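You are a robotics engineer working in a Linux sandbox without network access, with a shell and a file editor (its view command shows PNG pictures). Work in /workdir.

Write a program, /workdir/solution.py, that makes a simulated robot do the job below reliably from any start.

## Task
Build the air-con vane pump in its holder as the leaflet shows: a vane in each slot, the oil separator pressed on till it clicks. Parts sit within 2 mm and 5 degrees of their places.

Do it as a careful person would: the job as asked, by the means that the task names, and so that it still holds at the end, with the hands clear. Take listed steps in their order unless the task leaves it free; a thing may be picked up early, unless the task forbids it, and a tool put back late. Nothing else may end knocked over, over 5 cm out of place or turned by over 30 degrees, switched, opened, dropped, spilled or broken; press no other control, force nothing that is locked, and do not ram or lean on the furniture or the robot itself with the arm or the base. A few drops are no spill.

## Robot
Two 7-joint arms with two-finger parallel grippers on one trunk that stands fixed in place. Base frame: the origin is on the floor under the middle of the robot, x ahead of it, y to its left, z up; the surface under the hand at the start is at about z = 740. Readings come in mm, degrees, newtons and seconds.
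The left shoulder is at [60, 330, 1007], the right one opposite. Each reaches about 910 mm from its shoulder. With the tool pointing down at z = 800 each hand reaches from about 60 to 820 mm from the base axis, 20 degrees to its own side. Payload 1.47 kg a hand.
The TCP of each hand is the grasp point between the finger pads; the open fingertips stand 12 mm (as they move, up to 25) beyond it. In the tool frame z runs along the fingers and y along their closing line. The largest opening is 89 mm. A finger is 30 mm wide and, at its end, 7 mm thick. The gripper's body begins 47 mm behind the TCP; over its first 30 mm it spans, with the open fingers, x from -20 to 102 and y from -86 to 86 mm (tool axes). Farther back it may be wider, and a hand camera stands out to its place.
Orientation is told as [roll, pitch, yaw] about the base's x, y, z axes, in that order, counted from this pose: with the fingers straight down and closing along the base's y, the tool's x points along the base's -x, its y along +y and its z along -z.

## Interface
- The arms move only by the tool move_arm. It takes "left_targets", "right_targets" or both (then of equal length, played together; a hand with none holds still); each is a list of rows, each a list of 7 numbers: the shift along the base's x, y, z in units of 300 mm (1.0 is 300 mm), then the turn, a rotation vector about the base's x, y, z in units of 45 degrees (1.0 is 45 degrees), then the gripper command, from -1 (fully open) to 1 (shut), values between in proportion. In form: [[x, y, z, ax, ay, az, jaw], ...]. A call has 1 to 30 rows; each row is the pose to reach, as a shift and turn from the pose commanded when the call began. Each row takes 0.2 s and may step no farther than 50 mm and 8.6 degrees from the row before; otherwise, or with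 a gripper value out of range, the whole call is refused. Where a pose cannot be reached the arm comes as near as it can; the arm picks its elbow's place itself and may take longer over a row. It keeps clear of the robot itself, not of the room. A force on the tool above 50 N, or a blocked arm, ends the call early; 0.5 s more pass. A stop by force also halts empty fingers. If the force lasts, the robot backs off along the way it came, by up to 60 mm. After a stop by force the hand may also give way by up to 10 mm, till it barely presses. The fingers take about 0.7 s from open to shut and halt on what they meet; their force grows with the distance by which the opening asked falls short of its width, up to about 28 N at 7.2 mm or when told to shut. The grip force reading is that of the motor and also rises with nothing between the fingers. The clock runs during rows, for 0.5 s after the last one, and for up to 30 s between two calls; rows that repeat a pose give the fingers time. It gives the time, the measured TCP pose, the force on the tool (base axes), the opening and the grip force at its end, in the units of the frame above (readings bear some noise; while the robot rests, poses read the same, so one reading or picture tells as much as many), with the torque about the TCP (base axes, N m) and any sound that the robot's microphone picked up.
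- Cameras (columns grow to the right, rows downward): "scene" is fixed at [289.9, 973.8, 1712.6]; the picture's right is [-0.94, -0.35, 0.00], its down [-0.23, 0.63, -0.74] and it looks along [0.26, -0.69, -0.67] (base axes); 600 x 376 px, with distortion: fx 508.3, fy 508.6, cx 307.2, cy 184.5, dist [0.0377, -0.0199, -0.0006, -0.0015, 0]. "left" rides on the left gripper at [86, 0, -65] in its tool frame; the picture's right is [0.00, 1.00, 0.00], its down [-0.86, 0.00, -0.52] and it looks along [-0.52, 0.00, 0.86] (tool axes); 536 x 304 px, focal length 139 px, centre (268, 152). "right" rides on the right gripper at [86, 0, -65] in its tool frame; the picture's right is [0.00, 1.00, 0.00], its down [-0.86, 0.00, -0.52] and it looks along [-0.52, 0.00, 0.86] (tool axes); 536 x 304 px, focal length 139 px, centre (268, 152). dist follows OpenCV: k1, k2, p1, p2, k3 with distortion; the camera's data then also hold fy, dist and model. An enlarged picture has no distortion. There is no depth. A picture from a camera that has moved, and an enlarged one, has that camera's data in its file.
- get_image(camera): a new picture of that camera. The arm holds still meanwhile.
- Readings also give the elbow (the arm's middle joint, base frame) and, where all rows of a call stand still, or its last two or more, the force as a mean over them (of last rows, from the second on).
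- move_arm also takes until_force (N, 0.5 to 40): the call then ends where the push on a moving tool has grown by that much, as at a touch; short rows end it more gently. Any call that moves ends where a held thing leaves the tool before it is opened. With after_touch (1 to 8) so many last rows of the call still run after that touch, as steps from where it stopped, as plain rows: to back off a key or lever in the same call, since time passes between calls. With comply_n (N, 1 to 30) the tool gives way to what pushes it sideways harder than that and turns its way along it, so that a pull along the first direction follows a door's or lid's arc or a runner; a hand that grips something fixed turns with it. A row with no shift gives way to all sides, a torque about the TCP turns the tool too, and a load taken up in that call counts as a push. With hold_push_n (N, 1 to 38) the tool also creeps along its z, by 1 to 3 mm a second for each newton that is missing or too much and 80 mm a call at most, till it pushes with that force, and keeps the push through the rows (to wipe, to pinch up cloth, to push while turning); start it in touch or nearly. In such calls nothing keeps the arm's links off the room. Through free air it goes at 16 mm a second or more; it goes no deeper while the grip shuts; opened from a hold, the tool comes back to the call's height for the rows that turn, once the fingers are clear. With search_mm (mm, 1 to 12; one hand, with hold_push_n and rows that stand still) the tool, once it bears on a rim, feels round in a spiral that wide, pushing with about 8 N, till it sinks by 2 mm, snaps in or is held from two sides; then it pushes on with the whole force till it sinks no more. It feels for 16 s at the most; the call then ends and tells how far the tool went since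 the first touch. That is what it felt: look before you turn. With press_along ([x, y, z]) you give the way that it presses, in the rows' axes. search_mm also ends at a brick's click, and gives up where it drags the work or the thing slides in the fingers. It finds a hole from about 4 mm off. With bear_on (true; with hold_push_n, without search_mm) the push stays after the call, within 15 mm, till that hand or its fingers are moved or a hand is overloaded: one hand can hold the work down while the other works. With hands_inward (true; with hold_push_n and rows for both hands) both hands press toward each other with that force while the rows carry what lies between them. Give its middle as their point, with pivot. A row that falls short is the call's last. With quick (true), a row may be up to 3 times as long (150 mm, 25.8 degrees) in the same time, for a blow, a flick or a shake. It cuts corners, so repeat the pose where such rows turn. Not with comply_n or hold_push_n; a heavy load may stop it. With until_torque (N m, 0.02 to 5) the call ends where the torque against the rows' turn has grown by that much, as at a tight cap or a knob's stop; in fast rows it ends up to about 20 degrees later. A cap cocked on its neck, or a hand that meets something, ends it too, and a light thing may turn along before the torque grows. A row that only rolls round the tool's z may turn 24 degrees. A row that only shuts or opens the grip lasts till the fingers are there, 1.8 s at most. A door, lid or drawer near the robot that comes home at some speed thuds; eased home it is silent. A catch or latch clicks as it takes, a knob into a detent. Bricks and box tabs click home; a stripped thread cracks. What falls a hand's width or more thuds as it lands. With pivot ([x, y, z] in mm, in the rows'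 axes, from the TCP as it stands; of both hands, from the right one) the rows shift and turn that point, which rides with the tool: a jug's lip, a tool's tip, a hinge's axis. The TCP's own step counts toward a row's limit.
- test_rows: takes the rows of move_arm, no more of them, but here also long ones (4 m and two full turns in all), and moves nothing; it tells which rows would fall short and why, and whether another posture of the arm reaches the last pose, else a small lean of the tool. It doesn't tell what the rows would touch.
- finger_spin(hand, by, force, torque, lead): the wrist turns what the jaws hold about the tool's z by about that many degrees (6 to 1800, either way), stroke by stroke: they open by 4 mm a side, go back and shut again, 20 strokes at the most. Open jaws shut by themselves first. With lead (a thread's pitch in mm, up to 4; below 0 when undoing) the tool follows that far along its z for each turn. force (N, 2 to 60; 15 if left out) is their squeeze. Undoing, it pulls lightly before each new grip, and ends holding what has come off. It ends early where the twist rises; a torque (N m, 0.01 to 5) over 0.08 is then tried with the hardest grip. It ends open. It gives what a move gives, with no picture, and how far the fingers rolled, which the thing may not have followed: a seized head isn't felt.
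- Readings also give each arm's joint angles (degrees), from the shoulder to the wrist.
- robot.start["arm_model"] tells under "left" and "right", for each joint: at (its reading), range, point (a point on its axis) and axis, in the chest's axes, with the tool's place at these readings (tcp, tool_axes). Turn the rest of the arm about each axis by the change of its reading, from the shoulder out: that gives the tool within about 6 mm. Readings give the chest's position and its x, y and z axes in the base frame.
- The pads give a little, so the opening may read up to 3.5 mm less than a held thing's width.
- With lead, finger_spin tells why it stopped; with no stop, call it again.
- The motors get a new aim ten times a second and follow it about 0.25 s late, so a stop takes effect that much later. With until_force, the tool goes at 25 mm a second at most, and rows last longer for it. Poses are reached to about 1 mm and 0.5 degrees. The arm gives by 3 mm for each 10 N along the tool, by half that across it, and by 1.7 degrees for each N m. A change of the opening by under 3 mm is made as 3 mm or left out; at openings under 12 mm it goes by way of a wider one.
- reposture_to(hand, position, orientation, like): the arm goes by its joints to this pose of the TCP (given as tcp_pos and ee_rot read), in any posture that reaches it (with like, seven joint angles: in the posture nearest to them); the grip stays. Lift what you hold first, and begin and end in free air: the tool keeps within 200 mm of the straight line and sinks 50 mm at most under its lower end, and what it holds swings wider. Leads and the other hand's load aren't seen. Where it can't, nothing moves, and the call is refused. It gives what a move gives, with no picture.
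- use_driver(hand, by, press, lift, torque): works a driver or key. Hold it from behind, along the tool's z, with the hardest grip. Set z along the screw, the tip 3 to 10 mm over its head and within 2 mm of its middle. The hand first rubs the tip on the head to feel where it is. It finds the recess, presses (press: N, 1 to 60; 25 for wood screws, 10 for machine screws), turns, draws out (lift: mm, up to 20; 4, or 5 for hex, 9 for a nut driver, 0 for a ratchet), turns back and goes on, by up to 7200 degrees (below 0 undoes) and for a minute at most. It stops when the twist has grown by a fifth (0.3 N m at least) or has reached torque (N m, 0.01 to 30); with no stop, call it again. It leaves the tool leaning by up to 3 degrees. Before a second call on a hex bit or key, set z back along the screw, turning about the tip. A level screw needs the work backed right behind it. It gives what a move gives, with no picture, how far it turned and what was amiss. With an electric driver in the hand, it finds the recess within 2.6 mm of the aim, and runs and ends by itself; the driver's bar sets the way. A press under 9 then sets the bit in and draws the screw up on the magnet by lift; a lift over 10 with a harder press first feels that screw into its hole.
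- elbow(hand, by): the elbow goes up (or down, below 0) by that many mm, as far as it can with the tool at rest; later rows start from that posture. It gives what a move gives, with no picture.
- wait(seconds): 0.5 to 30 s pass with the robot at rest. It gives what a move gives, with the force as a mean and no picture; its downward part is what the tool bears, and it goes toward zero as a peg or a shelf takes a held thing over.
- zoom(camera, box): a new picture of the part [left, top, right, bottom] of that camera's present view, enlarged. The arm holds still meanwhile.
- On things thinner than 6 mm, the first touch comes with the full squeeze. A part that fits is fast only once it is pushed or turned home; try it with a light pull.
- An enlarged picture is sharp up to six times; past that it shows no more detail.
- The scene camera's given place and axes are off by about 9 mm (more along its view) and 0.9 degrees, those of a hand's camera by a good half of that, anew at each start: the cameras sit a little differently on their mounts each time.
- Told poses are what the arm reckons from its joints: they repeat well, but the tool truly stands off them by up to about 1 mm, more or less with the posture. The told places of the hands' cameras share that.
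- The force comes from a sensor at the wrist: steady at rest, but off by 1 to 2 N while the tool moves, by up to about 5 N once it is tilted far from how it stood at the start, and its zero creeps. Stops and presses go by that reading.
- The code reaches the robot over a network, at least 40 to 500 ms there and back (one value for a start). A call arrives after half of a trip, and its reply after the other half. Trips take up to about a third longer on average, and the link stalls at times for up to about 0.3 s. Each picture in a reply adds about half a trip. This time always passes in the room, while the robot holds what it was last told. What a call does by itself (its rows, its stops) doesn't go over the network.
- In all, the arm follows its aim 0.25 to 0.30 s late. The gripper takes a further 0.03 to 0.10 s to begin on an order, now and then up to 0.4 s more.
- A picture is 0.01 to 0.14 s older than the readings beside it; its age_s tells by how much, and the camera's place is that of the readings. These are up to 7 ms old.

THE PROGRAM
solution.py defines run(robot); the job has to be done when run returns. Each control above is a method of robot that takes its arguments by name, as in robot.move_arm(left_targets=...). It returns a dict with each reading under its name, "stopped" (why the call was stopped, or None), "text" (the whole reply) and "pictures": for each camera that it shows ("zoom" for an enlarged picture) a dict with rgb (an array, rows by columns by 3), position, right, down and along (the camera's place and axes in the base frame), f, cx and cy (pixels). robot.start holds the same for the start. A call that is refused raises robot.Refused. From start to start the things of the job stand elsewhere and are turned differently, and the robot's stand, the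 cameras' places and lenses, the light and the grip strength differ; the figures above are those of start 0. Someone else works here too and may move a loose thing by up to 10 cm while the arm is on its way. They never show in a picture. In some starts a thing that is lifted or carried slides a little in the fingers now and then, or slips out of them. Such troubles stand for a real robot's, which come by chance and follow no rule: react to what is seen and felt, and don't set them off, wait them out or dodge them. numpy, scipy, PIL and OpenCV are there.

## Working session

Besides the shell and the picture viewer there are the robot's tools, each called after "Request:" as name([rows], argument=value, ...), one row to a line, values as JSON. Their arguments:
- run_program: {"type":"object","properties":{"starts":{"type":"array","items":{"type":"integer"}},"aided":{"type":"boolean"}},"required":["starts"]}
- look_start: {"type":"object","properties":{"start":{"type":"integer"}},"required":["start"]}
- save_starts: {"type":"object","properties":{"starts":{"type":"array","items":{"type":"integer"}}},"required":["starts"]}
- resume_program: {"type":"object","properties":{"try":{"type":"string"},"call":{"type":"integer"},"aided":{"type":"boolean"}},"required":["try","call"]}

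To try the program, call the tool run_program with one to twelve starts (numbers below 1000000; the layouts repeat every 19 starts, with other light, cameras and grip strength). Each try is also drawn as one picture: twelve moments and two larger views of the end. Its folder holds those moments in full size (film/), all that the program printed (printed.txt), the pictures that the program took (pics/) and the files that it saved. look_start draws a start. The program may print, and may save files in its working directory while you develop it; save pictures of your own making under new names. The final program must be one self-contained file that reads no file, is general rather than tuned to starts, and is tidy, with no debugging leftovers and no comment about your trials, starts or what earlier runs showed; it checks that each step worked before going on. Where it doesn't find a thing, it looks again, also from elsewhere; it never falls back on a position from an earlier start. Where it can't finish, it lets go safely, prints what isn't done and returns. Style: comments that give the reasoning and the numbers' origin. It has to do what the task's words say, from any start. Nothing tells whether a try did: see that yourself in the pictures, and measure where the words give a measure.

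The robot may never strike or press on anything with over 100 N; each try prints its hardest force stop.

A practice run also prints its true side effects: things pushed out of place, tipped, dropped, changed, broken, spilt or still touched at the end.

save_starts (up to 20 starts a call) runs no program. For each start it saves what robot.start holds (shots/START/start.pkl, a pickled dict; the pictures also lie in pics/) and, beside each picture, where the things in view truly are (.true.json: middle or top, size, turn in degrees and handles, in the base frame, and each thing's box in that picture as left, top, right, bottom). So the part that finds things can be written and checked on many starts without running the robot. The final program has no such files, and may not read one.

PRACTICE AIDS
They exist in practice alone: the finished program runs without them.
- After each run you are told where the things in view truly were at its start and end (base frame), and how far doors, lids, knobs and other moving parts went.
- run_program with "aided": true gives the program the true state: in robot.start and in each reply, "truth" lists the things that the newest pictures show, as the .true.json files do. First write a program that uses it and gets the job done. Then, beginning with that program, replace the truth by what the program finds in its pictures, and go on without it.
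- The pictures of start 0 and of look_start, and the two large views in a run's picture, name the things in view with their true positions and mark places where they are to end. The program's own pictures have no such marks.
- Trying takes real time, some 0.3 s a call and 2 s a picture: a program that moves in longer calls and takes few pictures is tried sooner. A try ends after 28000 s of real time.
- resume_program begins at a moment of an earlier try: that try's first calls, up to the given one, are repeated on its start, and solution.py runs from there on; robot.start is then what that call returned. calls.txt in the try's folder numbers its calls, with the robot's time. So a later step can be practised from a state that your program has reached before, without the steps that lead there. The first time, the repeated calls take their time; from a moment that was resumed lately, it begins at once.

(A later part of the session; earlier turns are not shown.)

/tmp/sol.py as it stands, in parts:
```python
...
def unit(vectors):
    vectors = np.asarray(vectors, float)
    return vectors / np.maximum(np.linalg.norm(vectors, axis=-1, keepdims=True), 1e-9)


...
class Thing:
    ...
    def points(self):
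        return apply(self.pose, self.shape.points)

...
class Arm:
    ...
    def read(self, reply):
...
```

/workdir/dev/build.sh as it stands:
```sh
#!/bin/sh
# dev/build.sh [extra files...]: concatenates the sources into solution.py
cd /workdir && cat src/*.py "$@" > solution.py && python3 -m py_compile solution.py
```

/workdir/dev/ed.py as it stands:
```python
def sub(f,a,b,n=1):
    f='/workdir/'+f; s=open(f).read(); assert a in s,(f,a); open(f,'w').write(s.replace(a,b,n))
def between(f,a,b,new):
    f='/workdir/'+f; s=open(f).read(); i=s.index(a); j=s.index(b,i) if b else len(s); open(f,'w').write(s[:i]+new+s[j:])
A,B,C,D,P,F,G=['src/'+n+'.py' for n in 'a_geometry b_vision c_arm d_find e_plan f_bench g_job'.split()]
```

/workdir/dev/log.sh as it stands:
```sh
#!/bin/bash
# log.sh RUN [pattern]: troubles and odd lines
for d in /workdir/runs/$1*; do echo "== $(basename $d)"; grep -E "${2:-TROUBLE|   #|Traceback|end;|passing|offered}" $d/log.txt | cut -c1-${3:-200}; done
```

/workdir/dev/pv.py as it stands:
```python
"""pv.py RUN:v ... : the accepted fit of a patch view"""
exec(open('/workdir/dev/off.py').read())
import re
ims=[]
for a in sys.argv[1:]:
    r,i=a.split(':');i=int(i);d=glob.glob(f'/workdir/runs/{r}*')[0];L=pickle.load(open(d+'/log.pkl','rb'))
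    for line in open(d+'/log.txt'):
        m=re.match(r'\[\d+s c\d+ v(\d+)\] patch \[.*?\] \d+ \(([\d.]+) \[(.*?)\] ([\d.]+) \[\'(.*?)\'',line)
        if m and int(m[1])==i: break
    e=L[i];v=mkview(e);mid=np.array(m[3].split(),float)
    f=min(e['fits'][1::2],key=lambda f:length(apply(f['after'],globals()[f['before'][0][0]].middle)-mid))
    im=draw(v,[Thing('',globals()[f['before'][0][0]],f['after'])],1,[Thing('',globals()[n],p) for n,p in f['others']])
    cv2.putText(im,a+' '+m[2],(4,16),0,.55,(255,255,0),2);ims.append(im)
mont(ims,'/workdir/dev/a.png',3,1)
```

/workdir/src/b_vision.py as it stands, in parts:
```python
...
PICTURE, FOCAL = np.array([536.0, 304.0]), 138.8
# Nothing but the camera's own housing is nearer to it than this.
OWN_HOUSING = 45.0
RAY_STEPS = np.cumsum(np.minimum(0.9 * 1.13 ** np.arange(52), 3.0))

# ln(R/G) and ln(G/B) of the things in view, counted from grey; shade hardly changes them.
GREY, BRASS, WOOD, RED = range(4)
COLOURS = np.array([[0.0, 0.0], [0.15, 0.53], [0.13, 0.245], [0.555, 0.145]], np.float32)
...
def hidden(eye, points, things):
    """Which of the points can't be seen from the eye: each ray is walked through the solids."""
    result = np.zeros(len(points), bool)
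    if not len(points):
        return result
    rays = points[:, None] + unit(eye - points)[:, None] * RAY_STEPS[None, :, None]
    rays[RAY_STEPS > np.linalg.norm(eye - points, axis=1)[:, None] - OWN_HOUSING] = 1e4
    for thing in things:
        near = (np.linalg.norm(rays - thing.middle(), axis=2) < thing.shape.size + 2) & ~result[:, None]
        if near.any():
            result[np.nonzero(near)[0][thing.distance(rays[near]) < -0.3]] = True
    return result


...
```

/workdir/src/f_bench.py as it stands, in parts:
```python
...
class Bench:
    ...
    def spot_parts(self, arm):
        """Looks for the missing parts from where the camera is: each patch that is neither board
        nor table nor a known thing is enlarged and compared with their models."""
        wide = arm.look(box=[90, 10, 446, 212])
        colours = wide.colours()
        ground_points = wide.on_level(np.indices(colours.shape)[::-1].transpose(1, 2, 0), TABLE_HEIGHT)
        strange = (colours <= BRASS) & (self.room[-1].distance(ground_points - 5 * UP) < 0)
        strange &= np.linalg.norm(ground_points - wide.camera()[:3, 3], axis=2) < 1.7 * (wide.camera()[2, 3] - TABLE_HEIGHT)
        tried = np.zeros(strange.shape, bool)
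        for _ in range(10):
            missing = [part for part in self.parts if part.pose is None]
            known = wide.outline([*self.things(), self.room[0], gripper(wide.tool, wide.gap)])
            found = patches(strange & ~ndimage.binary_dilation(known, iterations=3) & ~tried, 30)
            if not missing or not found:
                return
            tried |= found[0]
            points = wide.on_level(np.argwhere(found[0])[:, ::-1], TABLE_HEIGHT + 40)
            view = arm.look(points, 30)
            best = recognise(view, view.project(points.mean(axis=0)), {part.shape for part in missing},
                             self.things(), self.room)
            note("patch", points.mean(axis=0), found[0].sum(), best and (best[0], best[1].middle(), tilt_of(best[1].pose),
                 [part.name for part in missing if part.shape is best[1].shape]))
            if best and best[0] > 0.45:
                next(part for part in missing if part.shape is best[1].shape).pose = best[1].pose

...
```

View /workdir/dev/a.png

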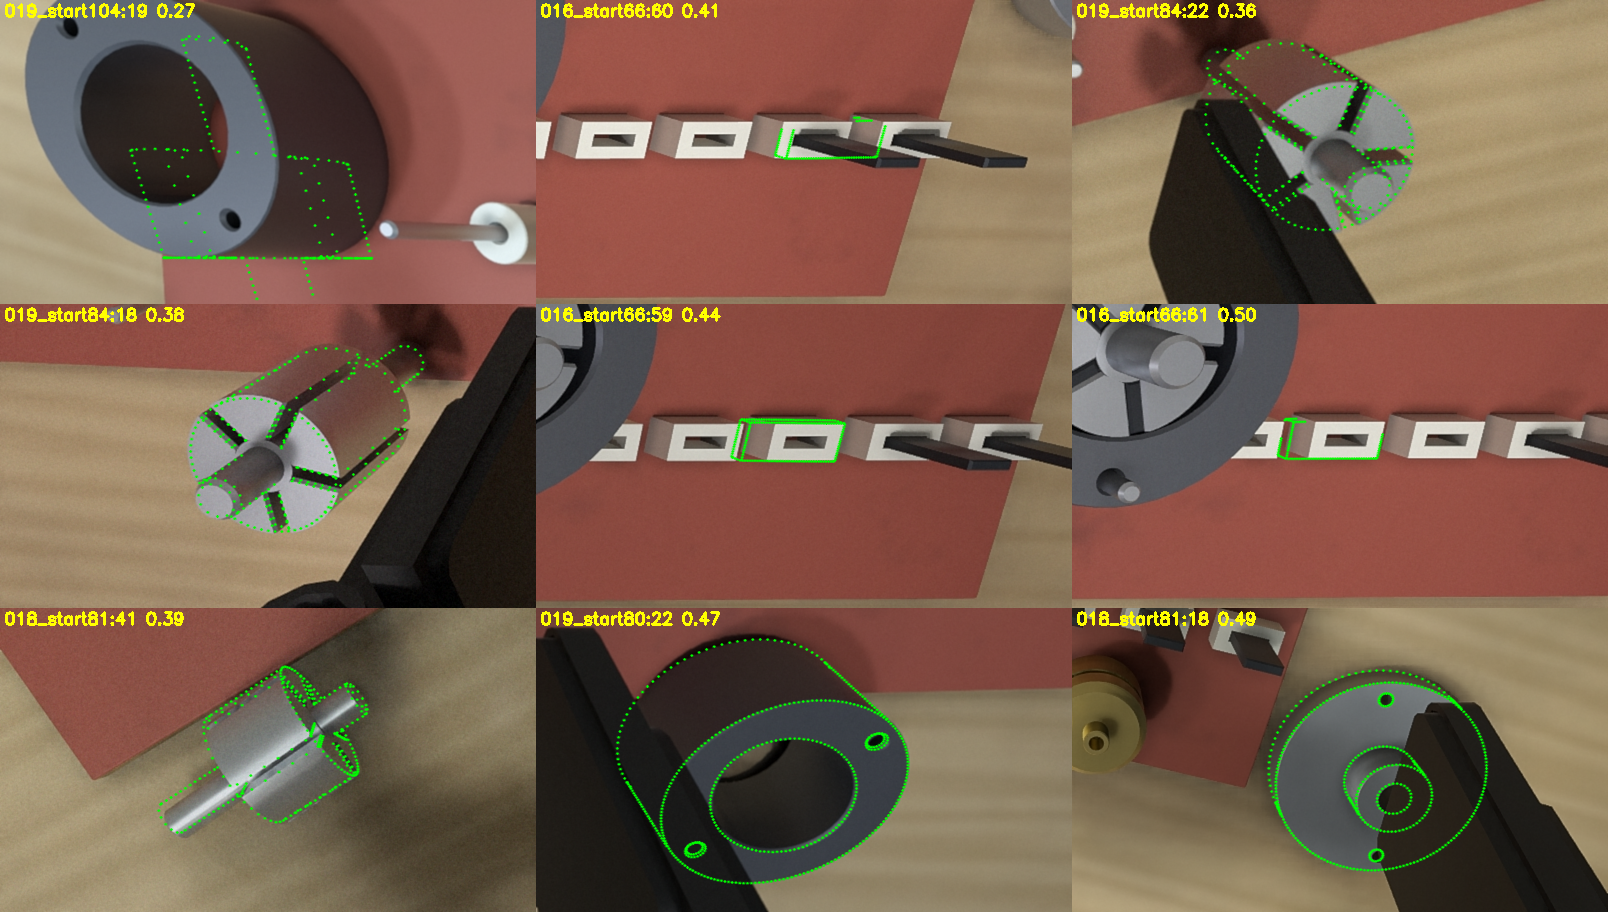

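```bash
cd /workdir && python3 - <<'EOF'
exec(open('dev/ed.py').read())
sub(B,"""# Nothing but the camera's own housing is nearer to it than this.
OWN_HOUSING = 45.0
RAY_STEPS = np.cumsum(np.minimum(0.9 * 1.13 ** np.arange(52), 3.0))
""","""# Nothing but the camera's own housing is nearer to it than this.
OWN_HOUSING = 45.0
# Where something may stand in a line of sight: counted from the thing seen, and from the camera,
# whose own fingers reach out to 140 mm.
NEAR_THING, NEAR_CAMERA = np.cumsum(np.minimum(0.9 * 1.13 ** np.arange(52), 3.0)), np.arange(70, 140, 4.0)
""")
sub(B,"""    rays = points[:, None] + unit(eye - points)[:, None] * RAY_STEPS[None, :, None]
    rays[RAY_STEPS > np.linalg.norm(eye - points, axis=1)[:, None] - OWN_HOUSING] = 1e4
""","""    far = np.linalg.norm(eye - points, axis=1)[:, None]
    steps = np.c_[np.tile(NEAR_THING, (len(points), 1)), np.maximum(far - NEAR_CAMERA, NEAR_THING[-1])]
    rays = points[:, None] + unit(eye - points)[:, None] * steps[..., None]
    rays[steps > far - OWN_HOUSING] = 1e4
""")
sub(F,"if best and best[0] > 0.45:","if best and best[0] > 0.5:")
EOF
python3 dev/pv.py 019_start84:22 019_start80:22 018_start81:18
```

```text
(no output)
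```

View /workdir/dev/a.png

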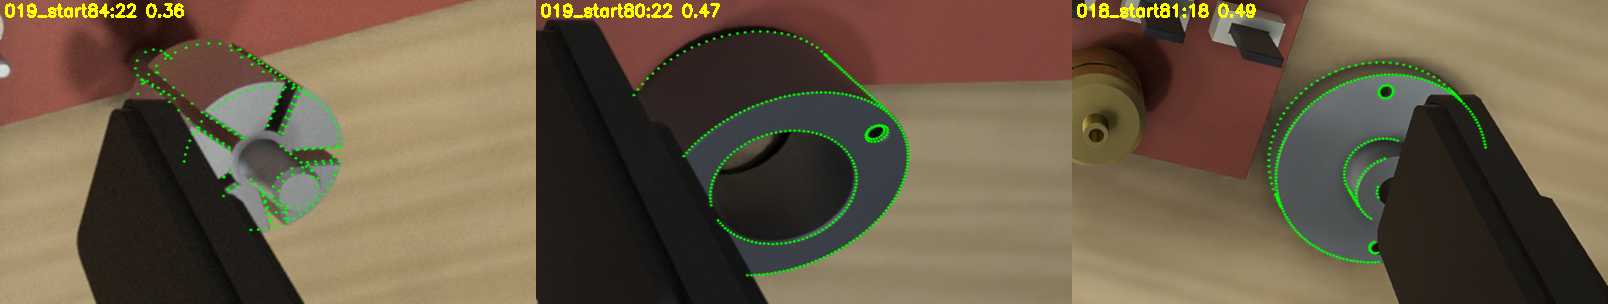

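```bash
cd /workdir && dev/build.sh dev/dbg.py && python3 -c "import solution"
```

```text
(no output)
```

Request:
run_program(starts=[95,83,88,89,90,91,92,93,94,100,103,101])

```text
start 95: the program ran to its end; ended at 988 s after 571 calls; force stops 0; side effects: none; picture: runs/020_start95/film.png
truly, at the start (base frame, mm): dowel pin middle [577.0, 205.0, 779.0], turned -90.0 degrees; oval-bore cylinder middle [702.0, 347.0, 770.0], turned -40.0 degrees; slotted rotor middle [511.0, 214.0, 787.0], turned -9.0 degrees; sliding vane middle [597.0, -10.0, 770.0], turned -90.0 degrees; sliding vane middle [597.0, -48.0, 770.0], turned -90.0 degrees; sliding vane middle [597.0, -86.0, 770.0], turned -90.0 degrees; sliding vane middle [597.0, -124.0, 770.0], turned -90.0 degrees; sliding vane middle [597.0, -162.0, 770.0], turned -90.0 degrees; compressor rear plate middle [768.0, -51.0, 765.0], turned 105.0 degrees; oil separator middle [772.0, -159.0, 770.0], turned -172.0 degrees; compressor front head middle [647.0, 90.0, 776.0], turned -90.0 degrees
truly, at the end (base frame, mm): dowel pin middle [685.0, 90.0, 816.0], turned -76.0 degrees; oval-bore cylinder middle [647.0, 90.0, 816.0], turned -91.0 degrees; slotted rotor middle [647.0, 90.0, 805.0], turned -94.0 degrees; sliding vane middle [664.0, 84.0, 816.0], turned 159.0 degrees; sliding vane middle [658.0, 104.0, 816.0], turned -129.0 degrees; sliding vane middle [637.0, 106.0, 816.0], turned -57.0 degrees; compressor rear plate middle [647.0, 90.0, 847.0], turned 88.0 degrees; oil separator middle [647.0, 90.0, 864.0], turned -144.0 degrees; yellow patch lead middle [605.0, 840.0, 742.0]
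The pump is built.

start 83: the program ran to its end; ended at 506 s after 301 calls; force stops 0; side effects: none; picture: runs/020_start83/film.png
truly, at the start (base frame, mm): dowel pin middle [527.0, 55.0, 779.0], turned -90.0 degrees; dowel pin middle [582.0, 55.0, 779.0], turned -90.0 degrees; oval-bore cylinder middle [547.0, 187.0, 770.0], turned -144.0 degrees; slotted rotor middle [613.0, -179.0, 799.0], turned 48.0 degrees; sliding vane middle [547.0, -160.0, 770.0], turned -90.0 degrees; sliding vane middle [547.0, -198.0, 770.0], turned -90.0 degrees; sliding vane middle [547.0, -236.0, 770.0], turned -90.0 degrees; sliding vane middle [547.0, -274.0, 770.0], turned -90.0 degrees; sliding vane middle [547.0, -312.0, 770.0], turned -90.0 degrees; compressor rear plate middle [588.0, -397.0, 753.0], turned -133.0 degrees; oil separator middle [715.0, -216.0, 770.0], turned -88.0 degrees; compressor front head middle [597.0, -60.0, 776.0], turned -90.0 degrees; red work board middle [627.0, -60.0, 766.0], turned -90.0 degrees
truly, at the end (base frame, mm): dowel pin middle [633.0, -59.0, 816.0], turned -104.0 degrees; oval-bore cylinder middle [547.0, 187.0, 770.0], turned -144.0 degrees; slotted rotor middle [613.0, -179.0, 799.0], turned 48.0 degrees; sliding vane middle [547.0, -160.0, 770.0], turned -90.0 degrees; sliding vane middle [547.0, -198.0, 770.0], turned -90.0 degrees; sliding vane middle [547.0, -236.0, 770.0], turned -90.0 degrees; sliding vane middle [547.0, -274.0, 770.0], turned -90.0 degrees; sliding vane middle [547.0, -312.0, 770.0], turned -90.0 degrees; compressor rear plate middle [588.0, -397.0, 753.0], turned -133.0 degrees; oil separator middle [715.0, -216.0, 770.0], turned -88.0 degrees; yellow patch lead middle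 [555.0, 690.0, 742.0]; yellow banana plug middle [688.0, 664.0, 746.0], turned 90.0 degrees; yellow banana plug middle [688.0, 716.0, 746.0], turned 90.0 degrees
Stopped: the dowel pin 1 couldn't be fitted.
Not fitted: dowel pin 1, dowel pin 2, cylinder, rotor, vane 1, vane 2, vane 3, vane 4, vane 5, rear plate, oil separator.

start 88: the program ran to its end; ended at 838 s after 471 calls; force stops 0; side effects: none; picture: runs/020_start88/film.png
truly, at the start (base frame, mm): dowel pin middle [527.0, 155.0, 779.0], turned -90.0 degrees; dowel pin middle [582.0, 155.0, 779.0], turned -90.0 degrees; oval-bore cylinder middle [461.0, 64.0, 767.0], turned -60.0 degrees; slotted rotor middle [733.0, 204.0, 799.0], turned -131.0 degrees; sliding vane middle [547.0, -60.0, 770.0], turned -90.0 degrees; sliding vane middle [547.0, -98.0, 770.0], turned -90.0 degrees; sliding vane middle [547.0, -136.0, 770.0], turned -90.0 degrees; sliding vane middle [547.0, -174.0, 770.0], turned -90.0 degrees; sliding vane middle [547.0, -212.0, 770.0], turned -90.0 degrees; compressor rear plate middle [472.0, -130.0, 764.0], turned 17.0 degrees; oil separator middle [647.0, 138.0, 770.0], turned 167.0 degrees; compressor front head middle [597.0, 40.0, 776.0], turned -90.0 degrees; red work board middle [627.0, 40.0, 766.0], turned -90.0 degrees
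truly, at the end (base frame, mm): oval-bore cylinder middle [597.0, 41.0, 816.0], turned -91.0 degrees; slotted rotor middle [597.0, 40.0, 805.0], turned -164.0 degrees; sliding vane middle [609.0, 56.0, 816.0], turned -128.0 degrees; sliding vane middle [588.0, 55.0, 816.0], turned -56.0 degrees; sliding vane middle [522.0, -109.0, 759.0], turned -70.0 degrees; sliding vane middle [547.0, -212.0, 770.0], turned -90.0 degrees; compressor rear plate middle [472.0, -130.0, 764.0], turned 17.0 degrees; oil separator middle [647.0, 138.0, 770.0], turned 167.0 degrees; yellow patch lead middle [555.0, 790.0, 742.0]; yellow banana plug middle [688.0, 764.0, 746.0], turned 90.0 degrees
Stopped: the vane 4 couldn't be fitted.
Not fitted: vane 4, vane 5, rear plate, oil separator.

start 89: the program ran to its end; ended at 907 s after 569 calls; force stops 0; side effects: none; picture: runs/020_start89/film.png
truly, at the start (base frame, mm): dowel pin middle [527.0, 205.0, 779.0], turned -90.0 degrees; dowel pin middle [582.0, 205.0, 779.0], turned -90.0 degrees; oval-bore cylinder middle [460.0, 308.0, 767.0], turned 160.0 degrees; slotted rotor middle [687.0, 137.0, 799.0], turned 74.0 degrees; sliding vane middle [547.0, -10.0, 770.0], turned -90.0 degrees; sliding vane middle [547.0, -48.0, 770.0], turned -90.0 degrees; sliding vane middle [547.0, -86.0, 770.0], turned -90.0 degrees; sliding vane middle [547.0, -124.0, 770.0], turned -90.0 degrees; sliding vane middle [547.0, -162.0, 770.0], turned -90.0 degrees; compressor rear plate middle [633.0, -141.0, 765.0], turned -97.0 degrees; oil separator middle [400.0, -103.0, 758.0], turned -58.0 degrees; compressor front head middle [597.0, 90.0, 776.0], turned -90.0 degrees
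truly, at the end (base frame, mm): dowel pin middle [559.0, 90.0, 816.0], turned -104.0 degrees; dowel pin middle [635.0, 89.0, 816.0], turned -105.0 degrees; oval-bore cylinder middle [597.0, 90.0, 816.0], turned 90.0 degrees; slotted rotor middle [597.0, 90.0, 805.0], turned 51.0 degrees; compressor rear plate middle [597.0, 90.0, 847.0], turned -91.0 degrees; oil separator middle [597.0, 90.0, 864.0], turned -97.0 degrees; yellow patch lead middle [556.0, 840.0, 742.0]
The pump is built.

start 90: the program ran to its end; ended at 836 s after 577 calls; force stops 0; side effects: none; picture: runs/020_start90/film.png
truly, at the start (base frame, mm): dowel pin middle [527.0, 105.0, 779.0], turned -90.0 degrees; dowel pin middle [582.0, 105.0, 779.0], turned -90.0 degrees; oval-bore cylinder middle [695.0, 228.0, 770.0], turned 104.0 degrees; slotted rotor middle [734.0, 94.0, 799.0], turned 125.0 degrees; sliding vane middle [547.0, -110.0, 770.0], turned -90.0 degrees; sliding vane middle [547.0, -148.0, 770.0], turned -90.0 degrees; sliding vane middle [547.0, -186.0, 770.0], turned -90.0 degrees; sliding vane middle [547.0, -224.0, 770.0], turned -90.0 degrees; sliding vane middle [547.0, -262.0, 770.0], turned -90.0 degrees; compressor rear plate middle [459.0, -247.0, 762.0], turned 166.0 degrees; oil separator middle [442.0, -107.0, 758.0], turned -175.0 degrees; compressor front head middle [597.0, -10.0, 776.0], turned -90.0 degrees; red work board middle [627.0, -10.0, 766.0], turned -90.0 degrees
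truly, at the end (base frame, mm): dowel pin middle [635.0, -10.0, 816.0], turned -105.0 degrees; oval-bore cylinder middle [597.0, -10.0, 816.0], turned 90.0 degrees; slotted rotor middle [597.0, -10.0, 805.0], turned 126.0 degrees; compressor rear plate middle [597.0, -10.0, 847.0], turned -90.0 degrees; oil separator middle [597.0, -10.0, 864.0], turned 156.0 degrees; yellow patch lead middle [555.0, 740.0, 742.0]; yellow banana plug middle [688.0, 714.0, 746.0], turned 90.0 degrees; yellow banana plug middle [688.0, 766.0, 746.0], turned 90.0 degrees
The pump is built.

start 91: the program ran to its end; ended at 1174 s after 672 calls; force stops 0; side effects: none; picture: runs/020_start91/film.png
truly, at the start (base frame, mm): dowel pin middle [577.0, 105.0, 779.0], turned -90.0 degrees; dowel pin middle [632.0, 105.0, 779.0], turned -90.0 degrees; oval-bore cylinder middle [492.0, 170.0, 765.0], turned -14.0 degrees; slotted rotor middle [773.0, -143.0, 799.0], turned -107.0 degrees; sliding vane middle [597.0, -110.0, 770.0], turned -90.0 degrees; sliding vane middle [597.0, -148.0, 770.0], turned -90.0 degrees; sliding vane middle [597.0, -186.0, 770.0], turned -90.0 degrees; sliding vane middle [597.0, -224.0, 770.0], turned -90.0 degrees; sliding vane middle [597.0, -262.0, 770.0], turned -90.0 degrees; compressor rear plate middle [733.0, -303.0, 762.0], turned 26.0 degrees; oil separator middle [480.0, -179.0, 758.0], turned -18.0 degrees; compressor front head middle [647.0, -10.0, 776.0], turned -90.0 degrees
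truly, at the end (base frame, mm): dowel pin middle [609.0, -10.0, 816.0], turned -89.0 degrees; dowel pin middle [685.0, -9.0, 816.0], turned -76.0 degrees; oval-bore cylinder middle [647.0, -9.0, 816.0], turned -90.0 degrees; compressor rear plate middle [647.0, -9.0, 847.0], turned 90.0 degrees; oil separator middle [647.0, -9.0, 864.0], turned 1.0 degrees; yellow patch lead middle [605.0, 740.0, 742.0]; yellow banana plug middle [738.0, 714.0, 746.0], turned 90.0 degrees
The pump is built.

start 92: the program ran to its end; ended at 1046 s after 542 calls; force stops 0; side effects: none; picture: runs/020_start92/film.png
truly, at the start (base frame, mm): dowel pin middle [527.0, 205.0, 779.0], turned -90.0 degrees; dowel pin middle [582.0, 205.0, 779.0], turned -90.0 degrees; oval-bore cylinder middle [497.0, 341.0, 770.0], turned -151.0 degrees; slotted rotor middle [494.0, -12.0, 799.0], turned 91.0 degrees; sliding vane middle [547.0, -10.0, 770.0], turned -90.0 degrees; sliding vane middle [547.0, -48.0, 770.0], turned -90.0 degrees; sliding vane middle [547.0, -86.0, 770.0], turned -90.0 degrees; sliding vane middle [547.0, -124.0, 770.0], turned -90.0 degrees; sliding vane middle [547.0, -162.0, 770.0], turned -90.0 degrees; compressor rear plate middle [465.0, -181.0, 763.0], turned 14.0 degrees; oil separator middle [654.0, -41.0, 770.0], turned 170.0 degrees; compressor front head middle [597.0, 90.0, 776.0], turned -90.0 degrees
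truly, at the end (base frame, mm): dowel pin middle [635.0, 92.0, 816.0], turned -104.0 degrees; oval-bore cylinder middle [597.0, 91.0, 816.0], turned -89.0 degrees; slotted rotor middle [597.0, 91.0, 805.0], turned 127.0 degrees; compressor rear plate middle [597.0, 91.0, 847.0], turned -89.0 degrees; oil separator middle [597.0, 91.0, 864.0], turned 170.0 degrees; yellow patch lead middle [555.0, 840.0, 742.0]
The pump is built.

start 93: the program ran to its end; ended at 921 s after 578 calls; force stops 0; side effects: none; picture: runs/020_start93/film.png
truly, at the start (base frame, mm): dowel pin middle [527.0, 205.0, 779.0], turned -90.0 degrees; dowel pin middle [582.0, 205.0, 779.0], turned -90.0 degrees; oval-bore cylinder middle [566.0, 341.0, 770.0], turned 66.0 degrees; slotted rotor middle [648.0, 186.0, 799.0], turned -11.0 degrees; sliding vane middle [547.0, -10.0, 770.0], turned -90.0 degrees; sliding vane middle [547.0, -48.0, 770.0], turned -90.0 degrees; sliding vane middle [547.0, -86.0, 770.0], turned -90.0 degrees; sliding vane middle [547.0, -124.0, 770.0], turned -90.0 degrees; sliding vane middle [547.0, -162.0, 770.0], turned -90.0 degrees; compressor rear plate middle [648.0, -195.0, 763.0], turned 52.0 degrees; oil separator middle [401.0, 48.0, 757.0], turned 149.0 degrees; compressor front head middle [597.0, 90.0, 776.0], turned -90.0 degrees
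truly, at the end (base frame, mm): dowel pin middle [559.0, 92.0, 816.0], turned -106.0 degrees; dowel pin middle [635.0, 89.0, 816.0], turned -92.0 degrees; oval-bore cylinder middle [597.0, 90.0, 816.0], turned 88.0 degrees; slotted rotor middle [597.0, 90.0, 805.0], turned -21.0 degrees; sliding vane middle [580.0, 86.0, 816.0], turned 15.0 degrees; sliding vane middle [596.0, 73.0, 816.0], turned -93.0 degrees; sliding vane middle [613.0, 84.0, 816.0], turned -21.0 degrees; compressor rear plate middle [597.0, 91.0, 847.0], turned 88.0 degrees; oil separator middle [597.0, 91.0, 864.0], turned 41.0 degrees; yellow patch lead middle [555.0, 840.0, 742.0]
The pump is built.

start 94: the program ran to its end; ended at 1008 s after 581 calls; force stops 0; side effects: none; picture: runs/020_start94/film.png
truly, at the start (base frame, mm): dowel pin middle [527.0, 55.0, 779.0], turned -90.0 degrees; dowel pin middle [582.0, 55.0, 779.0], turned -90.0 degrees; oval-bore cylinder middle [700.0, 160.0, 770.0], turned 122.0 degrees; slotted rotor middle [637.0, 45.0, 799.0], turned -165.0 degrees; sliding vane middle [547.0, -160.0, 770.0], turned -90.0 degrees; sliding vane middle [547.0, -198.0, 770.0], turned -90.0 degrees; sliding vane middle [547.0, -236.0, 770.0], turned -90.0 degrees; sliding vane middle [547.0, -274.0, 770.0], turned -90.0 degrees; sliding vane middle [547.0, -312.0, 770.0], turned -90.0 degrees; compressor rear plate middle [723.0, -211.0, 765.0], turned -88.0 degrees; oil separator middle [595.0, -285.0, 770.0], turned 157.0 degrees; compressor front head middle [597.0, -60.0, 776.0], turned -90.0 degrees
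truly, at the end (base frame, mm): dowel pin middle [635.0, -61.0, 816.0], turned -138.0 degrees; oval-bore cylinder middle [597.0, -59.0, 816.0], turned 87.0 degrees; slotted rotor middle [597.0, -59.0, 805.0], turned -168.0 degrees; sliding vane middle [587.0, -42.0, 816.0], turned -60.0 degrees; sliding vane middle [579.0, -63.0, 816.0], turned -168.0 degrees; sliding vane middle [613.0, -66.0, 816.0], turned -24.0 degrees; compressor rear plate middle [597.0, -59.0, 847.0], turned -94.0 degrees; oil separator middle [597.0, -59.0, 864.0], turned -179.0 degrees; yellow patch lead middle [555.0, 690.0, 742.0]; yellow banana plug middle [688.0, 664.0, 746.0], turned 90.0 degrees; yellow banana plug middle [688.0, 716.0, 746.0], turned 90.0 degrees
The pump is built.

start 100: the program ran to its end; ended at 870 s after 591 calls; force stops 0; side effects: none; picture: runs/020_start100/film.png
truly, at the start (base frame, mm): dowel pin middle [577.0, 105.0, 779.0], turned -90.0 degrees; dowel pin middle [632.0, 105.0, 779.0], turned -90.0 degrees; oval-bore cylinder middle [776.0, 234.0, 770.0], turned 91.0 degrees; slotted rotor middle [510.0, 83.0, 787.0], turned 116.0 degrees; sliding vane middle [597.0, -110.0, 770.0], turned -90.0 degrees; sliding vane middle [597.0, -148.0, 770.0], turned -90.0 degrees; sliding vane middle [597.0, -186.0, 770.0], turned -90.0 degrees; sliding vane middle [597.0, -224.0, 770.0], turned -90.0 degrees; sliding vane middle [597.0, -262.0, 770.0], turned -90.0 degrees; compressor rear plate middle [546.0, -341.0, 753.0], turned -73.0 degrees; oil separator middle [552.0, -210.0, 770.0], turned 132.0 degrees; compressor front head middle [647.0, -10.0, 776.0], turned -90.0 degrees; red work board middle [677.0, -10.0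, 766.0], turned -90.0 degrees
truly, at the end (base frame, mm): dowel pin middle [609.0, -10.0, 816.0], turned -90.0 degrees; dowel pin middle [685.0, -9.0, 816.0], turned -89.0 degrees; oval-bore cylinder middle [646.0, -10.0, 816.0], turned 90.0 degrees; slotted rotor middle [646.0, -9.0, 805.0], turned 127.0 degrees; sliding vane middle [647.0, -27.0, 816.0], turned -90.0 degrees; sliding vane middle [664.0, -15.0, 816.0], turned -17.0 degrees; compressor rear plate middle [647.0, -9.0, 847.0], turned -90.0 degrees; oil separator middle [647.0, -9.0, 864.0], turned 147.0 degrees; yellow patch lead middle [605.0, 740.0, 742.0]; yellow banana plug middle [738.0, 714.0, 746.0], turned 90.0 degrees
The pump is built.

start 103: the program ran to its end; ended at 859 s after 551 calls; force stops 0; side effects: none; picture: runs/020_start103/film.png
truly, at the start (base frame, mm): dowel pin middle [577.0, 55.0, 779.0], turned -90.0 degrees; dowel pin middle [632.0, 55.0, 779.0], turned -90.0 degrees; oval-bore cylinder middle [636.0, 175.0, 770.0], turned 45.0 degrees; slotted rotor middle [538.0, -10.0, 799.0], turned -175.0 degrees; sliding vane middle [597.0, -160.0, 770.0], turned -90.0 degrees; sliding vane middle [597.0, -198.0, 770.0], turned -90.0 degrees; sliding vane middle [597.0, -236.0, 770.0], turned -90.0 degrees; sliding vane middle [597.0, -274.0, 770.0], turned -90.0 degrees; sliding vane middle [597.0, -312.0, 770.0], turned -90.0 degrees; compressor rear plate middle [722.0, -185.0, 765.0], turned -90.0 degrees; oil separator middle [699.0, -311.0, 770.0], turned -61.0 degrees; compressor front head middle [647.0, -60.0, 776.0], turned -90.0 degrees; red work board middle [677.0, -60.0, 766.0], turned -90.0 degrees
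truly, at the end (base frame, mm): dowel pin middle [685.0, -60.0, 816.0], turned -105.0 degrees; oval-bore cylinder middle [647.0, -60.0, 816.0], turned 90.0 degrees; slotted rotor middle [647.0, -60.0, 805.0], turned -162.0 degrees; sliding vane middle [657.0, -46.0, 816.0], turned -126.0 degrees; sliding vane middle [636.0, -46.0, 816.0], turned -54.0 degrees; sliding vane middle [630.0, -66.0, 816.0], turned -162.0 degrees; sliding vane middle [647.0, -78.0, 816.0], turned -89.0 degrees; sliding vane middle [664.0, -66.0, 816.0], turned -18.0 degrees; compressor rear plate middle [647.0, -60.0, 847.0], turned -90.0 degrees; oil separator middle [647.0, -60.0, 864.0], turned -30.0 degrees; yellow patch lead middle [605.0, 690.0, 742.0]; yellow banana plug middle [738.0, 664.0, 746.0], turned 90.0 degrees; yellow banana plug middle [738.0, 716.0, 746.0], turned 90.0 degrees
The pump is built.

start 101: the program ran to its end; ended at 880 s after 566 calls; force stops 0; side effects: none; picture: runs/020_start101/film.png
truly, at the start (base frame, mm): dowel pin middle [527.0, 205.0, 779.0], turned -90.0 degrees; dowel pin middle [582.0, 205.0, 779.0], turned -90.0 degrees; oval-bore cylinder middle [496.0, 299.0, 770.0], turned -49.0 degrees; slotted rotor middle [709.0, 284.0, 799.0], turned -107.0 degrees; sliding vane middle [547.0, -10.0, 770.0], turned -90.0 degrees; sliding vane middle [547.0, -48.0, 770.0], turned -90.0 degrees; sliding vane middle [547.0, -86.0, 770.0], turned -90.0 degrees; sliding vane middle [547.0, -124.0, 770.0], turned -90.0 degrees; sliding vane middle [547.0, -162.0, 770.0], turned -90.0 degrees; compressor rear plate middle [637.0, -110.0, 765.0], turned -36.0 degrees; oil separator middle [722.0, 169.0, 770.0], turned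 49.0 degrees; compressor front head middle [597.0, 90.0, 776.0], turned -90.0 degrees; red work board middle [627.0, 90.0, 766.0], turned -90.0 degrees
truly, at the end (base frame, mm): dowel pin middle [635.0, 89.0, 816.0], turned -106.0 degrees; oval-bore cylinder middle [597.0, 91.0, 816.0], turned -92.0 degrees; slotted rotor middle [597.0, 91.0, 805.0], turned -92.0 degrees; sliding vane middle [586.0, 106.0, 816.0], turned -56.0 degrees; sliding vane middle [580.0, 86.0, 816.0], turned 17.0 degrees; sliding vane middle [596.0, 74.0, 816.0], turned -92.0 degrees; sliding vane middle [614.0, 84.0, 816.0], turned -19.0 degrees; compressor rear plate middle [597.0, 91.0, 847.0], turned -92.0 degrees; oil separator middle [597.0, 91.0, 864.0], turned 47.0 degrees; yellow patch lead middle [556.0, 840.0, 742.0]
The pump is built.
```

```bash
cd /workdir && dev/log.sh 020 "TROUBLE|Traceback|end;|passing|offered|leant|blocked|   #" 170 | grep -vE "heard|hold_push|pushed with|went .* mm" | cut -c1-170
```

```text
== 020_start100
[467s c313 v57] TROUBLE the vane 1 can't be put in as it is held
[870s c591 v90] end; cpu 112.97 elbow min y -418.00
== 020_start101
[880s c566 v84] end; cpu 102.13 elbow min y -347.10
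== 020_start103
[859s c551 v81] end; cpu 99.29 elbow min y -504.00
== 020_start83
[227s c133 v33] TROUBLE the dowel pin 1 doesn't go home
[267s c157 v34] TROUBLE the dowel pin 1 doesn't go home
[306s c181 v35] TROUBLE the dowel pin 1 doesn't go home
[345s c205 v36] TROUBLE the dowel pin 1 doesn't go home
[384s c229 v37] TROUBLE the dowel pin 1 doesn't go home
[425s c253 v38] TROUBLE the dowel pin 1 doesn't go home
[463s c276 v39] TROUBLE the dowel pin 1 doesn't go home
[502s c300 v40] TROUBLE the dowel pin 1 doesn't go home
[506s c301 v40] end; cpu 36.30 elbow min y -389.20
== 020_start88
[703s c418 v66]    # move_arm stopped in row 4 (right hand): the held thing left the tool; the commanded pose is now the measured one
[703s c418 v66] TROUBLE the vane 4 has slipped out of the fingers
[744s c443 v74] TROUBLE no hand can take the vane 4 as it lies
[760s c448 v75] TROUBLE no hand can take the vane 4 as it lies
[771s c452 v76] TROUBLE no hand can take the vane 4 as it lies
[783s c456 v77] TROUBLE no hand can take the vane 4 as it lies
[801s c461 v78] TROUBLE no hand can take the vane 4 as it lies
[817s c466 v79] TROUBLE no hand can take the vane 4 as it lies
[828s c470 v80] TROUBLE no hand can take the vane 4 as it lies
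[838s c471 v80] end; cpu 122.40 elbow min y -414.90
== 020_start89
[808s c517 v78] passing [ 0.    0.   28.09] 0.00 73.53 73.53
[829s c525 v80] offered [ 0.71 -0.01  0.59 -0.48  0.02 -0.18] 0.78
[906s c569 v83] end; cpu 94.59 elbow min y -376.10
== 020_start90
[692s c476 v73] TROUBLE the rear plate isn't where it was
[836s c577 v88] end; cpu 111.48 elbow min y -456.10
== 020_start91
[486s c270 v47]    # move_arm stopped in row 4 (right hand): the held thing left the tool; the commanded pose is now the measured one
[486s c270 v47] TROUBLE the rotor has slipped out of the fingers
[576s c320 v55]    # move_arm stopped in row 5 (right hand): the held thing left the tool; the commanded pose is now the measured one
[576s c320 v55] TROUBLE the vane 1 has slipped out of the fingers
[975s c547 v82] TROUBLE the rear plate has slipped out of the fingers
[1174s c672 v99] end; cpu 117.75 elbow min y -464.00
== 020_start92
[1046s c542 v80] end; cpu 110.07 elbow min y -368.00
== 020_start93
[808s c525 v80] passing [ 6.53 -1.75 32.38] 32.00 89.03 69.12
[847s c533 v82] offered [-0.67 -0.38  0.22  0.22  0.05 -0.12] 0.63
[921s c578 v85] end; cpu 121.58 elbow min y -371.90
== 020_start94
[686s c394 v62] TROUBLE the vane 4 has slipped out of the fingers
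[1007s c581 v90] end; cpu 103.35 elbow min y -471.00
== 020_start95
[417s c254 v47] TROUBLE the rotor isn't where it was
[456s c273 v51] passing [  4.9    4.9  107.96] 16.00 47.35 44.81
[488s c281 v53] offered [ 1.75  1.28  0.42 -0.62  0.29 -0.75] 0.58
[987s c571 v89] end; cpu 123.47 elbow min y -362.10
```

```bash
cd /workdir && awk '/plan dowel pin 1/{p=1} p' runs/020_start83/log.txt | cut -c1-230 | head -50; grep -E "mount" runs/020_start83/log.txt; python3 dev/show.py 020_start83 31-34 c4 k1
```

```text
[146s c84 v29] plan dowel pin 1 right [ 0.    0.   61.87] 0.00 0 6
[162s c88 v30] measure dowel pin 1 [583.23  55.18 751.93] [-0.17 -0.4  -0.04] 0.80
[171s c95 v30] gripped dowel pin 1 5.60 6 [ 0.  -0.1  0.2]
[173s c96 v30] lifted 5.60 [ 0.1 -0.1 -0.3] [0.01 0.   0.  ]
[178s c100 v31] in hand [-0.2   0.25 -0.03  0.14  0.07 -0.  ] 0.60 5.60 [ 0.1 -0.3 -0.2]
[178s c100 v31] ends [0.7  0.83]
[183s c104 v32] pump [-0.03 -0.03  0.08  0.    0.    0.06] 0.74
[188s c108 v32] down [ 0.55 -0.26  6.35  0.22  0.12  0.18] [ 1.2  0.8 -0.7] [ 0.02 -0.03 -0.01] short 6.35
[195s c114 v33] pump [-0.46 -0.49  0.06  0.    0.   -0.08] 0.80
[202s c119 v33] touch [ 0.13 -0.24  8.37  0.07  0.07 -0.2 ]
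[203s c120 v33] press 5 [-0.17  0.26  8.07 -0.14 -0.28 -0.  ] [ 0.1 -0.3  4.9] None
[205s c121 v33] press 9 [-0.27 -0.24  7.87  0.14 -0.28  0.1 ] [0.1 0.  9.3] None
[207s c122 v33] press 13 [ 0.23  0.56  6.87 -0.    0.14  0.1 ] [ 0.3  0.1 12.6] None
[209s c123 v33] press 17 [ 0.83 -0.84  5.47  0.14 -0.14  0.1 ] [ 0.6  0.  16.6] None
[211s c124 v33] press 21 [ 0.43  0.36  4.37 -0.07 -0.21  0.1 ] [ 0.2  0.  20.1] None
[213s c125 v33] press 25 [ 0.03  0.76  1.67  0.21 -0.07  0.1 ] [-0.3  0.4 25.3] None
[215s c126 v33] press 29 [ 0.43  0.36  1.57 -0.21 -0.07 -0.1 ] [ 0.4  0.3 28.6] None
[217s c127 v33] press 33 [ 0.93  0.46  1.47 -0.21  0.35 -0.2 ] [ 0.7 -0.2 33.2] None
[219s c128 v33] press 36 [ 0.43  0.16  1.37 -0.   -0.14 -0.2 ] [ 1.4  0.2 35.8] None
[221s c129 v33] press 38 [ 0.63  0.26  1.37  0.07 -0.21 -0.2 ] [ 0.8 -0.1 38.6] None
[223s c130 v33] press 38 [ 0.53  0.06  1.37  0.21 -0.07  0.2 ] [ 0.8 -0.2 38.3] None
[225s c131 v33] pressed [8.37 8.07 7.87 6.87 5.47 4.37 1.67 1.57 1.47 1.37 1.37 1.37] False
[227s c133 v33] TROUBLE the dowel pin 1 doesn't go home
[234s c138 v34] pump [ 0.19  0.21 -0.01  0.    0.   -0.01] 0.80
[241s c143 v34] touch [ 0.64 -0.35  1.97 -0.   -0.14 -0.2 ]
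[243s c144 v34] press 5 [-0.16 -0.35  2.17  0.07  0.21 -0.2 ] [ 0.5 -0.6  5. ] None
[245s c145 v34] press 9 [-0.26 -0.25  2.07  0.14 -0.   -0.2 ] [ 0.6 -0.2  8.6] None
[247s c146 v34] press 13 [ 0.14  0.25  1.67 -0.    0.14  0.1 ] [ 0.7  0.4 12.3] None
[248s c147 v34] press 17 [ 0.04  0.25  1.67  0.07 -0.07  0.1 ] [ 1.2  0.4 16.1] None
[250s c148 v34] press 21 [ 0.24  0.35  1.57 -0.14 -0.    0.1 ] [-0.8 -0.9 20.9] None
[252s c149 v34] press 25 [ 0.14  0.35  1.57  0.07 -0.21  0.1 ] [-0.3  0.3 25.7] None
[254s c150 v34] press 29 [0.24 0.35 1.57 0.07 0.07 0.1 ] [-0.1  0.2 28.8] None
[256s c151 v34] press 33 [ 0.54  0.45  1.47 -0.14  0.28 -0.2 ] [-0.6  0.  33.7] None
[258s c152 v34] press 36 [ 0.34  0.45  1.47  0.    0.   -0.3 ] [ 0.2  0.  35.8] None
[260s c153 v34] press 38 [-0.26  0.15  1.47  0.28 -0.28  0.1 ] [ 0.6  0.6 38. ] None
[262s c154 v34] press 38 [-0.06  0.25  1.47 -0.14  0.14  0.1 ] [-0.2  0.9 37.5] None
[264s c155 v34] pressed [1.97 2.17 2.07 1.67 1.67 1.57 1.57 1.57 1.47 1.47 1.47 1.47] False
[267s c157 v34] TROUBLE the dowel pin 1 doesn't go home
[274s c162 v35] pump [ 0.06 -0.1  -0.05  0.    0.    0.04] 0.76
[280s c167 v35] touch [ 0.27 -0.47  2.13  0.07 -0.07 -0.3 ]
[282s c168 v35] press 5 [ 0.47  0.03  1.93 -0.28  0.28 -0.4 ] [ 0.9 -0.1  4.9] None
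[284s c169 v35] press 9 [ 0.47 -0.07  1.83 -0.07  0.35  0.1 ] [-0.3 -0.3  9.8] None
[286s c170 v35] press 13 [0.17 0.23 1.73 0.07 0.07 0.1 ] [ 0.3 -0.6 12.7] None
[288s c171 v35] press 17 [-0.03  0.13  1.63  0.28 -0.28  0.1 ] [ 1.1  0.5 17.3] None
[290s c172 v35] press 21 [ 0.37  0.33  1.63  0.07 -0.07  0.1 ] [-0.9 -0.6 21. ] None
[292s c173 v35] press 25 [-0.03  0.33  1.63 -0.07  0.21  0.1 ] [ 0.6  0.  25.2] None
[294s c174 v35] press 29 [0.17 0.33 1.63 0.   0.   0.1 ] [-0.2  0.1 28.8] None
[296s c175 v35] press 33 [ 0.37  0.43  1.53  0.14 -0.   -0.3 ] [-0.1 -0.6 33.6] None
[298s c176 v35] press 36 [ 0.37  0.53  1.53  0.07 -0.07  0.  ] [-0.9 -0.3 36.8] None
[299s c177 v35] press 38 [0.27 0.53 1.53 0.   0.   0.  ] [ 0.1  0.5 37.7] None
[63s c40 v12] mount left [  2.08  -4.93 -12.26] [-0.65 -0.47  0.32] [597.12 -60.04 797.82] -0.04 0.82 [-0.05 -0.01]
[106s c66 v22] mount right [ 7.08 -2.92 -3.57] [-0.09  0.02  0.04] [597.96 -60.1  797.94] 0.12 0.78 [-0.03 -0.01]
```

View /workdir/dev/a.png

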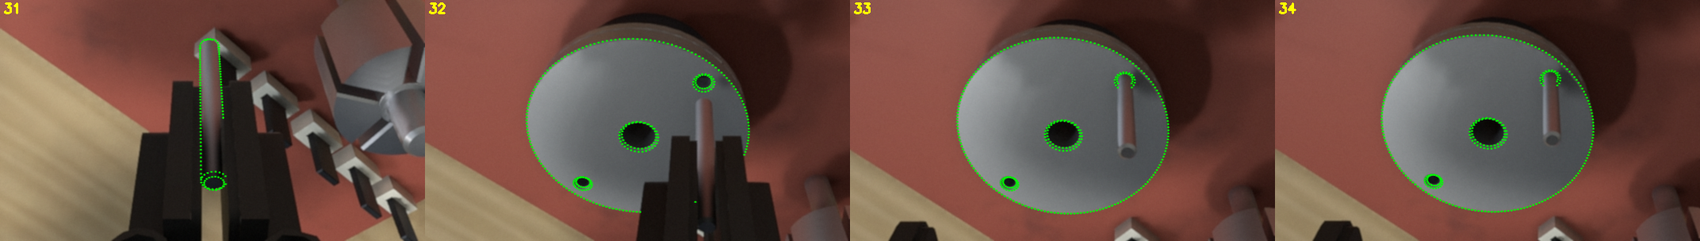

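```bash
cd /workdir && grep -hE "\] pressed" runs/01[7-9]_*/log.txt runs/020_*/log.txt | sed -E 's/.*pressed //' | grep -vE "^\[(1.9|2.1|2.0)" | awk 'NR%2==0' | cut -c1-110 | head -50; echo; awk '/plan vane 4/{p=1} p' runs/020_start88/log.txt | cut -c1-200 | head -30; python3 dev/show.py 020_start88 73-76 c4 k1
```

```text
[ 6.12  5.92  5.62  4.62  3.42  1.62 -0.98 -1.08] True
[ 4.29  3.99  3.19  1.89  0.69 -3.01 -3.01] True
[5.55 5.85 5.65 4.25 3.05 2.65 2.35 2.05 1.85 1.45 0.95 0.55] True
[ 6.67  6.47  6.07  5.97  4.97  4.27  2.97  0.57 -0.83 -0.93] True
[ 5.72  5.22  5.02  4.12  3.12  1.92 -1.58 -1.78] True
[ 6.97  6.37  6.07  5.77  4.67  3.77  3.07  1.57 -1.03 -0.63] True
[1.83 1.73 1.63 1.53 1.53 1.43 1.33 1.23 1.13] True
[ 5.89  5.59  5.59  5.09  3.59  2.79  1.09 -1.21 -1.21] True
[ 0.76  0.76  0.66  0.56  0.46  0.26 -0.54] True
[ 4.92  4.72  3.92  2.92 -1.58 -1.48] True
[ 6.   5.5  5.5  4.3  3.  -1.  -1.1] True
[8.7 8.  7.8 7.7 7.6 7.5 7.4 7.4 7.3 7.3 7.2 7.2] False
[8.2 8.  7.9 7.7 7.7 7.6 7.6 7.5 7.5 7.5 8. ] False
[8.2 7.8 7.7 7.5 7.4 7.3 7.2 7.  6.9 6.9 8. ] False
[8.41 7.91 7.81 7.71 7.61 7.51 7.41 7.41 7.41 7.31 7.81] False
[ 3.65  3.55  2.85 -0.75 -1.65 -1.65] True
[ 5.88  5.38  4.58  3.48  0.88 -0.82 -0.82] True
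[ 5.42  5.12  4.92  3.92  2.72  0.62 -1.88 -1.78] True
[-0.41 -0.51 -0.61 -0.71 -0.71 -0.81 -0.81 -0.91 -1.51] True
[ 7.12  6.82  6.52  5.92  4.42  3.42 -0.18 -0.28] True
[ 6.04  5.74  5.64  5.04  1.94  1.94  1.74 -0.86 -1.06] True
[ 1.1  0.6  0.5  0.4  0.3 -0.5] True
[ 6.08  5.78  5.38  4.08 -0.02 -0.22] True
[ 7.12  6.82  6.72  6.12  5.22  4.22  3.32  0.52 -0.38 -0.68] True
[ 6.95  6.55  6.15  4.95  3.15  0.05 -0.05] True
[ 1.24  1.14  0.84  0.74  0.74  0.64  0.64 -0.16] True
[ 5.95  5.85  5.05  2.95 -0.85 -0.95] True
[ 6.57  6.37  6.27  5.57  4.77  3.57  2.97 -0.83 -0.83] True
[ 0.57  0.67  0.57  0.47  0.37  0.37  0.27 -0.73] True
[ 6.66  6.46  6.26  5.76  4.46  3.36  0.16 -0.54 -0.54] True
[8.37 8.07 7.87 6.87 5.47 4.37 1.67 1.57 1.47 1.37 1.37 1.37] False
[ 6.31  6.21  4.61  1.91 -0.59 -0.69] True
[ 5.6  5.7  4.7  3.1 -0.9 -1.1] True
[ 5.79  5.59  5.29  3.69  1.29 -0.51 -0.51] True
[ 6.02  5.72  5.42  4.02  1.32 -1.08 -0.98] True
[ 0.66  0.96  0.86  0.56 -0.54] True
[ 5.34  5.14  4.94  2.84 -0.26 -0.26] True
[ 7.07  6.87  6.57  5.67  4.67  3.77  1.77 -0.43 -0.43] True
[ 1.06  0.96  0.86  0.76  0.76 -0.34] True
[ 6.55  6.45  6.25  5.95  4.85  3.85  2.75 -0.85 -0.85] True
[ 5.02  4.92  4.42  2.72 -0.88 -0.98] True
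[ 0.64  0.44  0.34  0.24 -0.86] True

[671s c404 v65] plan vane 4 right [ 6.    0.   48.75] 0.00 24 4
[688s c408 v66] measure vane 4 [ 547.04 -173.06  752.1 ] [-0.19  0.71 90.62] 0.81
[699s c416 v66] gripped vane 4 3.90 4 [ 0.   0.  -0.3]
[701s c417 v66] lifted 3.90 [ 0.  -0.3 -0.5] [ 0.03 -0.01 -0.02]
[703s c418 v66]    # move_arm stopped in row 4 (right hand): the held thing left the tool; the commanded pose is now the measured one
[703s c418 v66] TROUBLE the vane 4 has slipped out of the fingers
[709s c423 v67] measure vane 4 [ 547.5  -173.74  752.06] [ 0.37  0.44 89.9 ] 0.34
[717s c428 v69] patch [ 521.88 -116.27  780.  ] 79 (0.35 [ 519.47 -115.22  778.13] 90.00 ['vane 4'])
[738s c440 v73] patch [516.46 -92.71 780.  ] 63 (0.54 [ 520.64 -112.59  759.35] 90.00 ['vane 4'])
[744s c443 v74] measure vane 4 [ 528.2  -125.64  759.36] [-84.9   57.65  84.9 ] 0.84
[744s c443 v74] TROUBLE no hand can take the vane 4 as it lies
[760s c448 v75] measure vane 4 [ 528.22 -125.46  759.36] [-84.77  57.76  84.77] 0.78
[760s c448 v75] TROUBLE no hand can take the vane 4 as it lies
[771s c452 v76] measure vane 4 [ 528.26 -125.61  759.35] [-84.58  57.92  84.58] 0.96
[771s c452 v76] TROUBLE no hand can take the vane 4 as it lies
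[783s c456 v77] measure vane 4 [ 528.55 -125.43  759.35] [-84.74  57.78  84.74] 0.97
[783s c456 v77] TROUBLE no hand can take the vane 4 as it lies
[801s c461 v78] measure vane 4 [ 528.02 -125.34  759.34] [-85.03  57.54  85.03] 0.84
[801s c461 v78] TROUBLE no hand can take the vane 4 as it lies
[817s c466 v79] measure vane 4 [ 528.33 -125.45  759.38] [-84.75  57.78  84.75] 0.80
[817s c466 v79] TROUBLE no hand can take the vane 4 as it lies
[828s c470 v80] measure vane 4 [ 528.17 -125.77  759.33] [-84.8   57.74  84.8 ] 0.88
[828s c470 v80] TROUBLE no hand can take the vane 4 as it lies
[838s c471 v80] end; cpu 122.40 elbow min y -414.90
```

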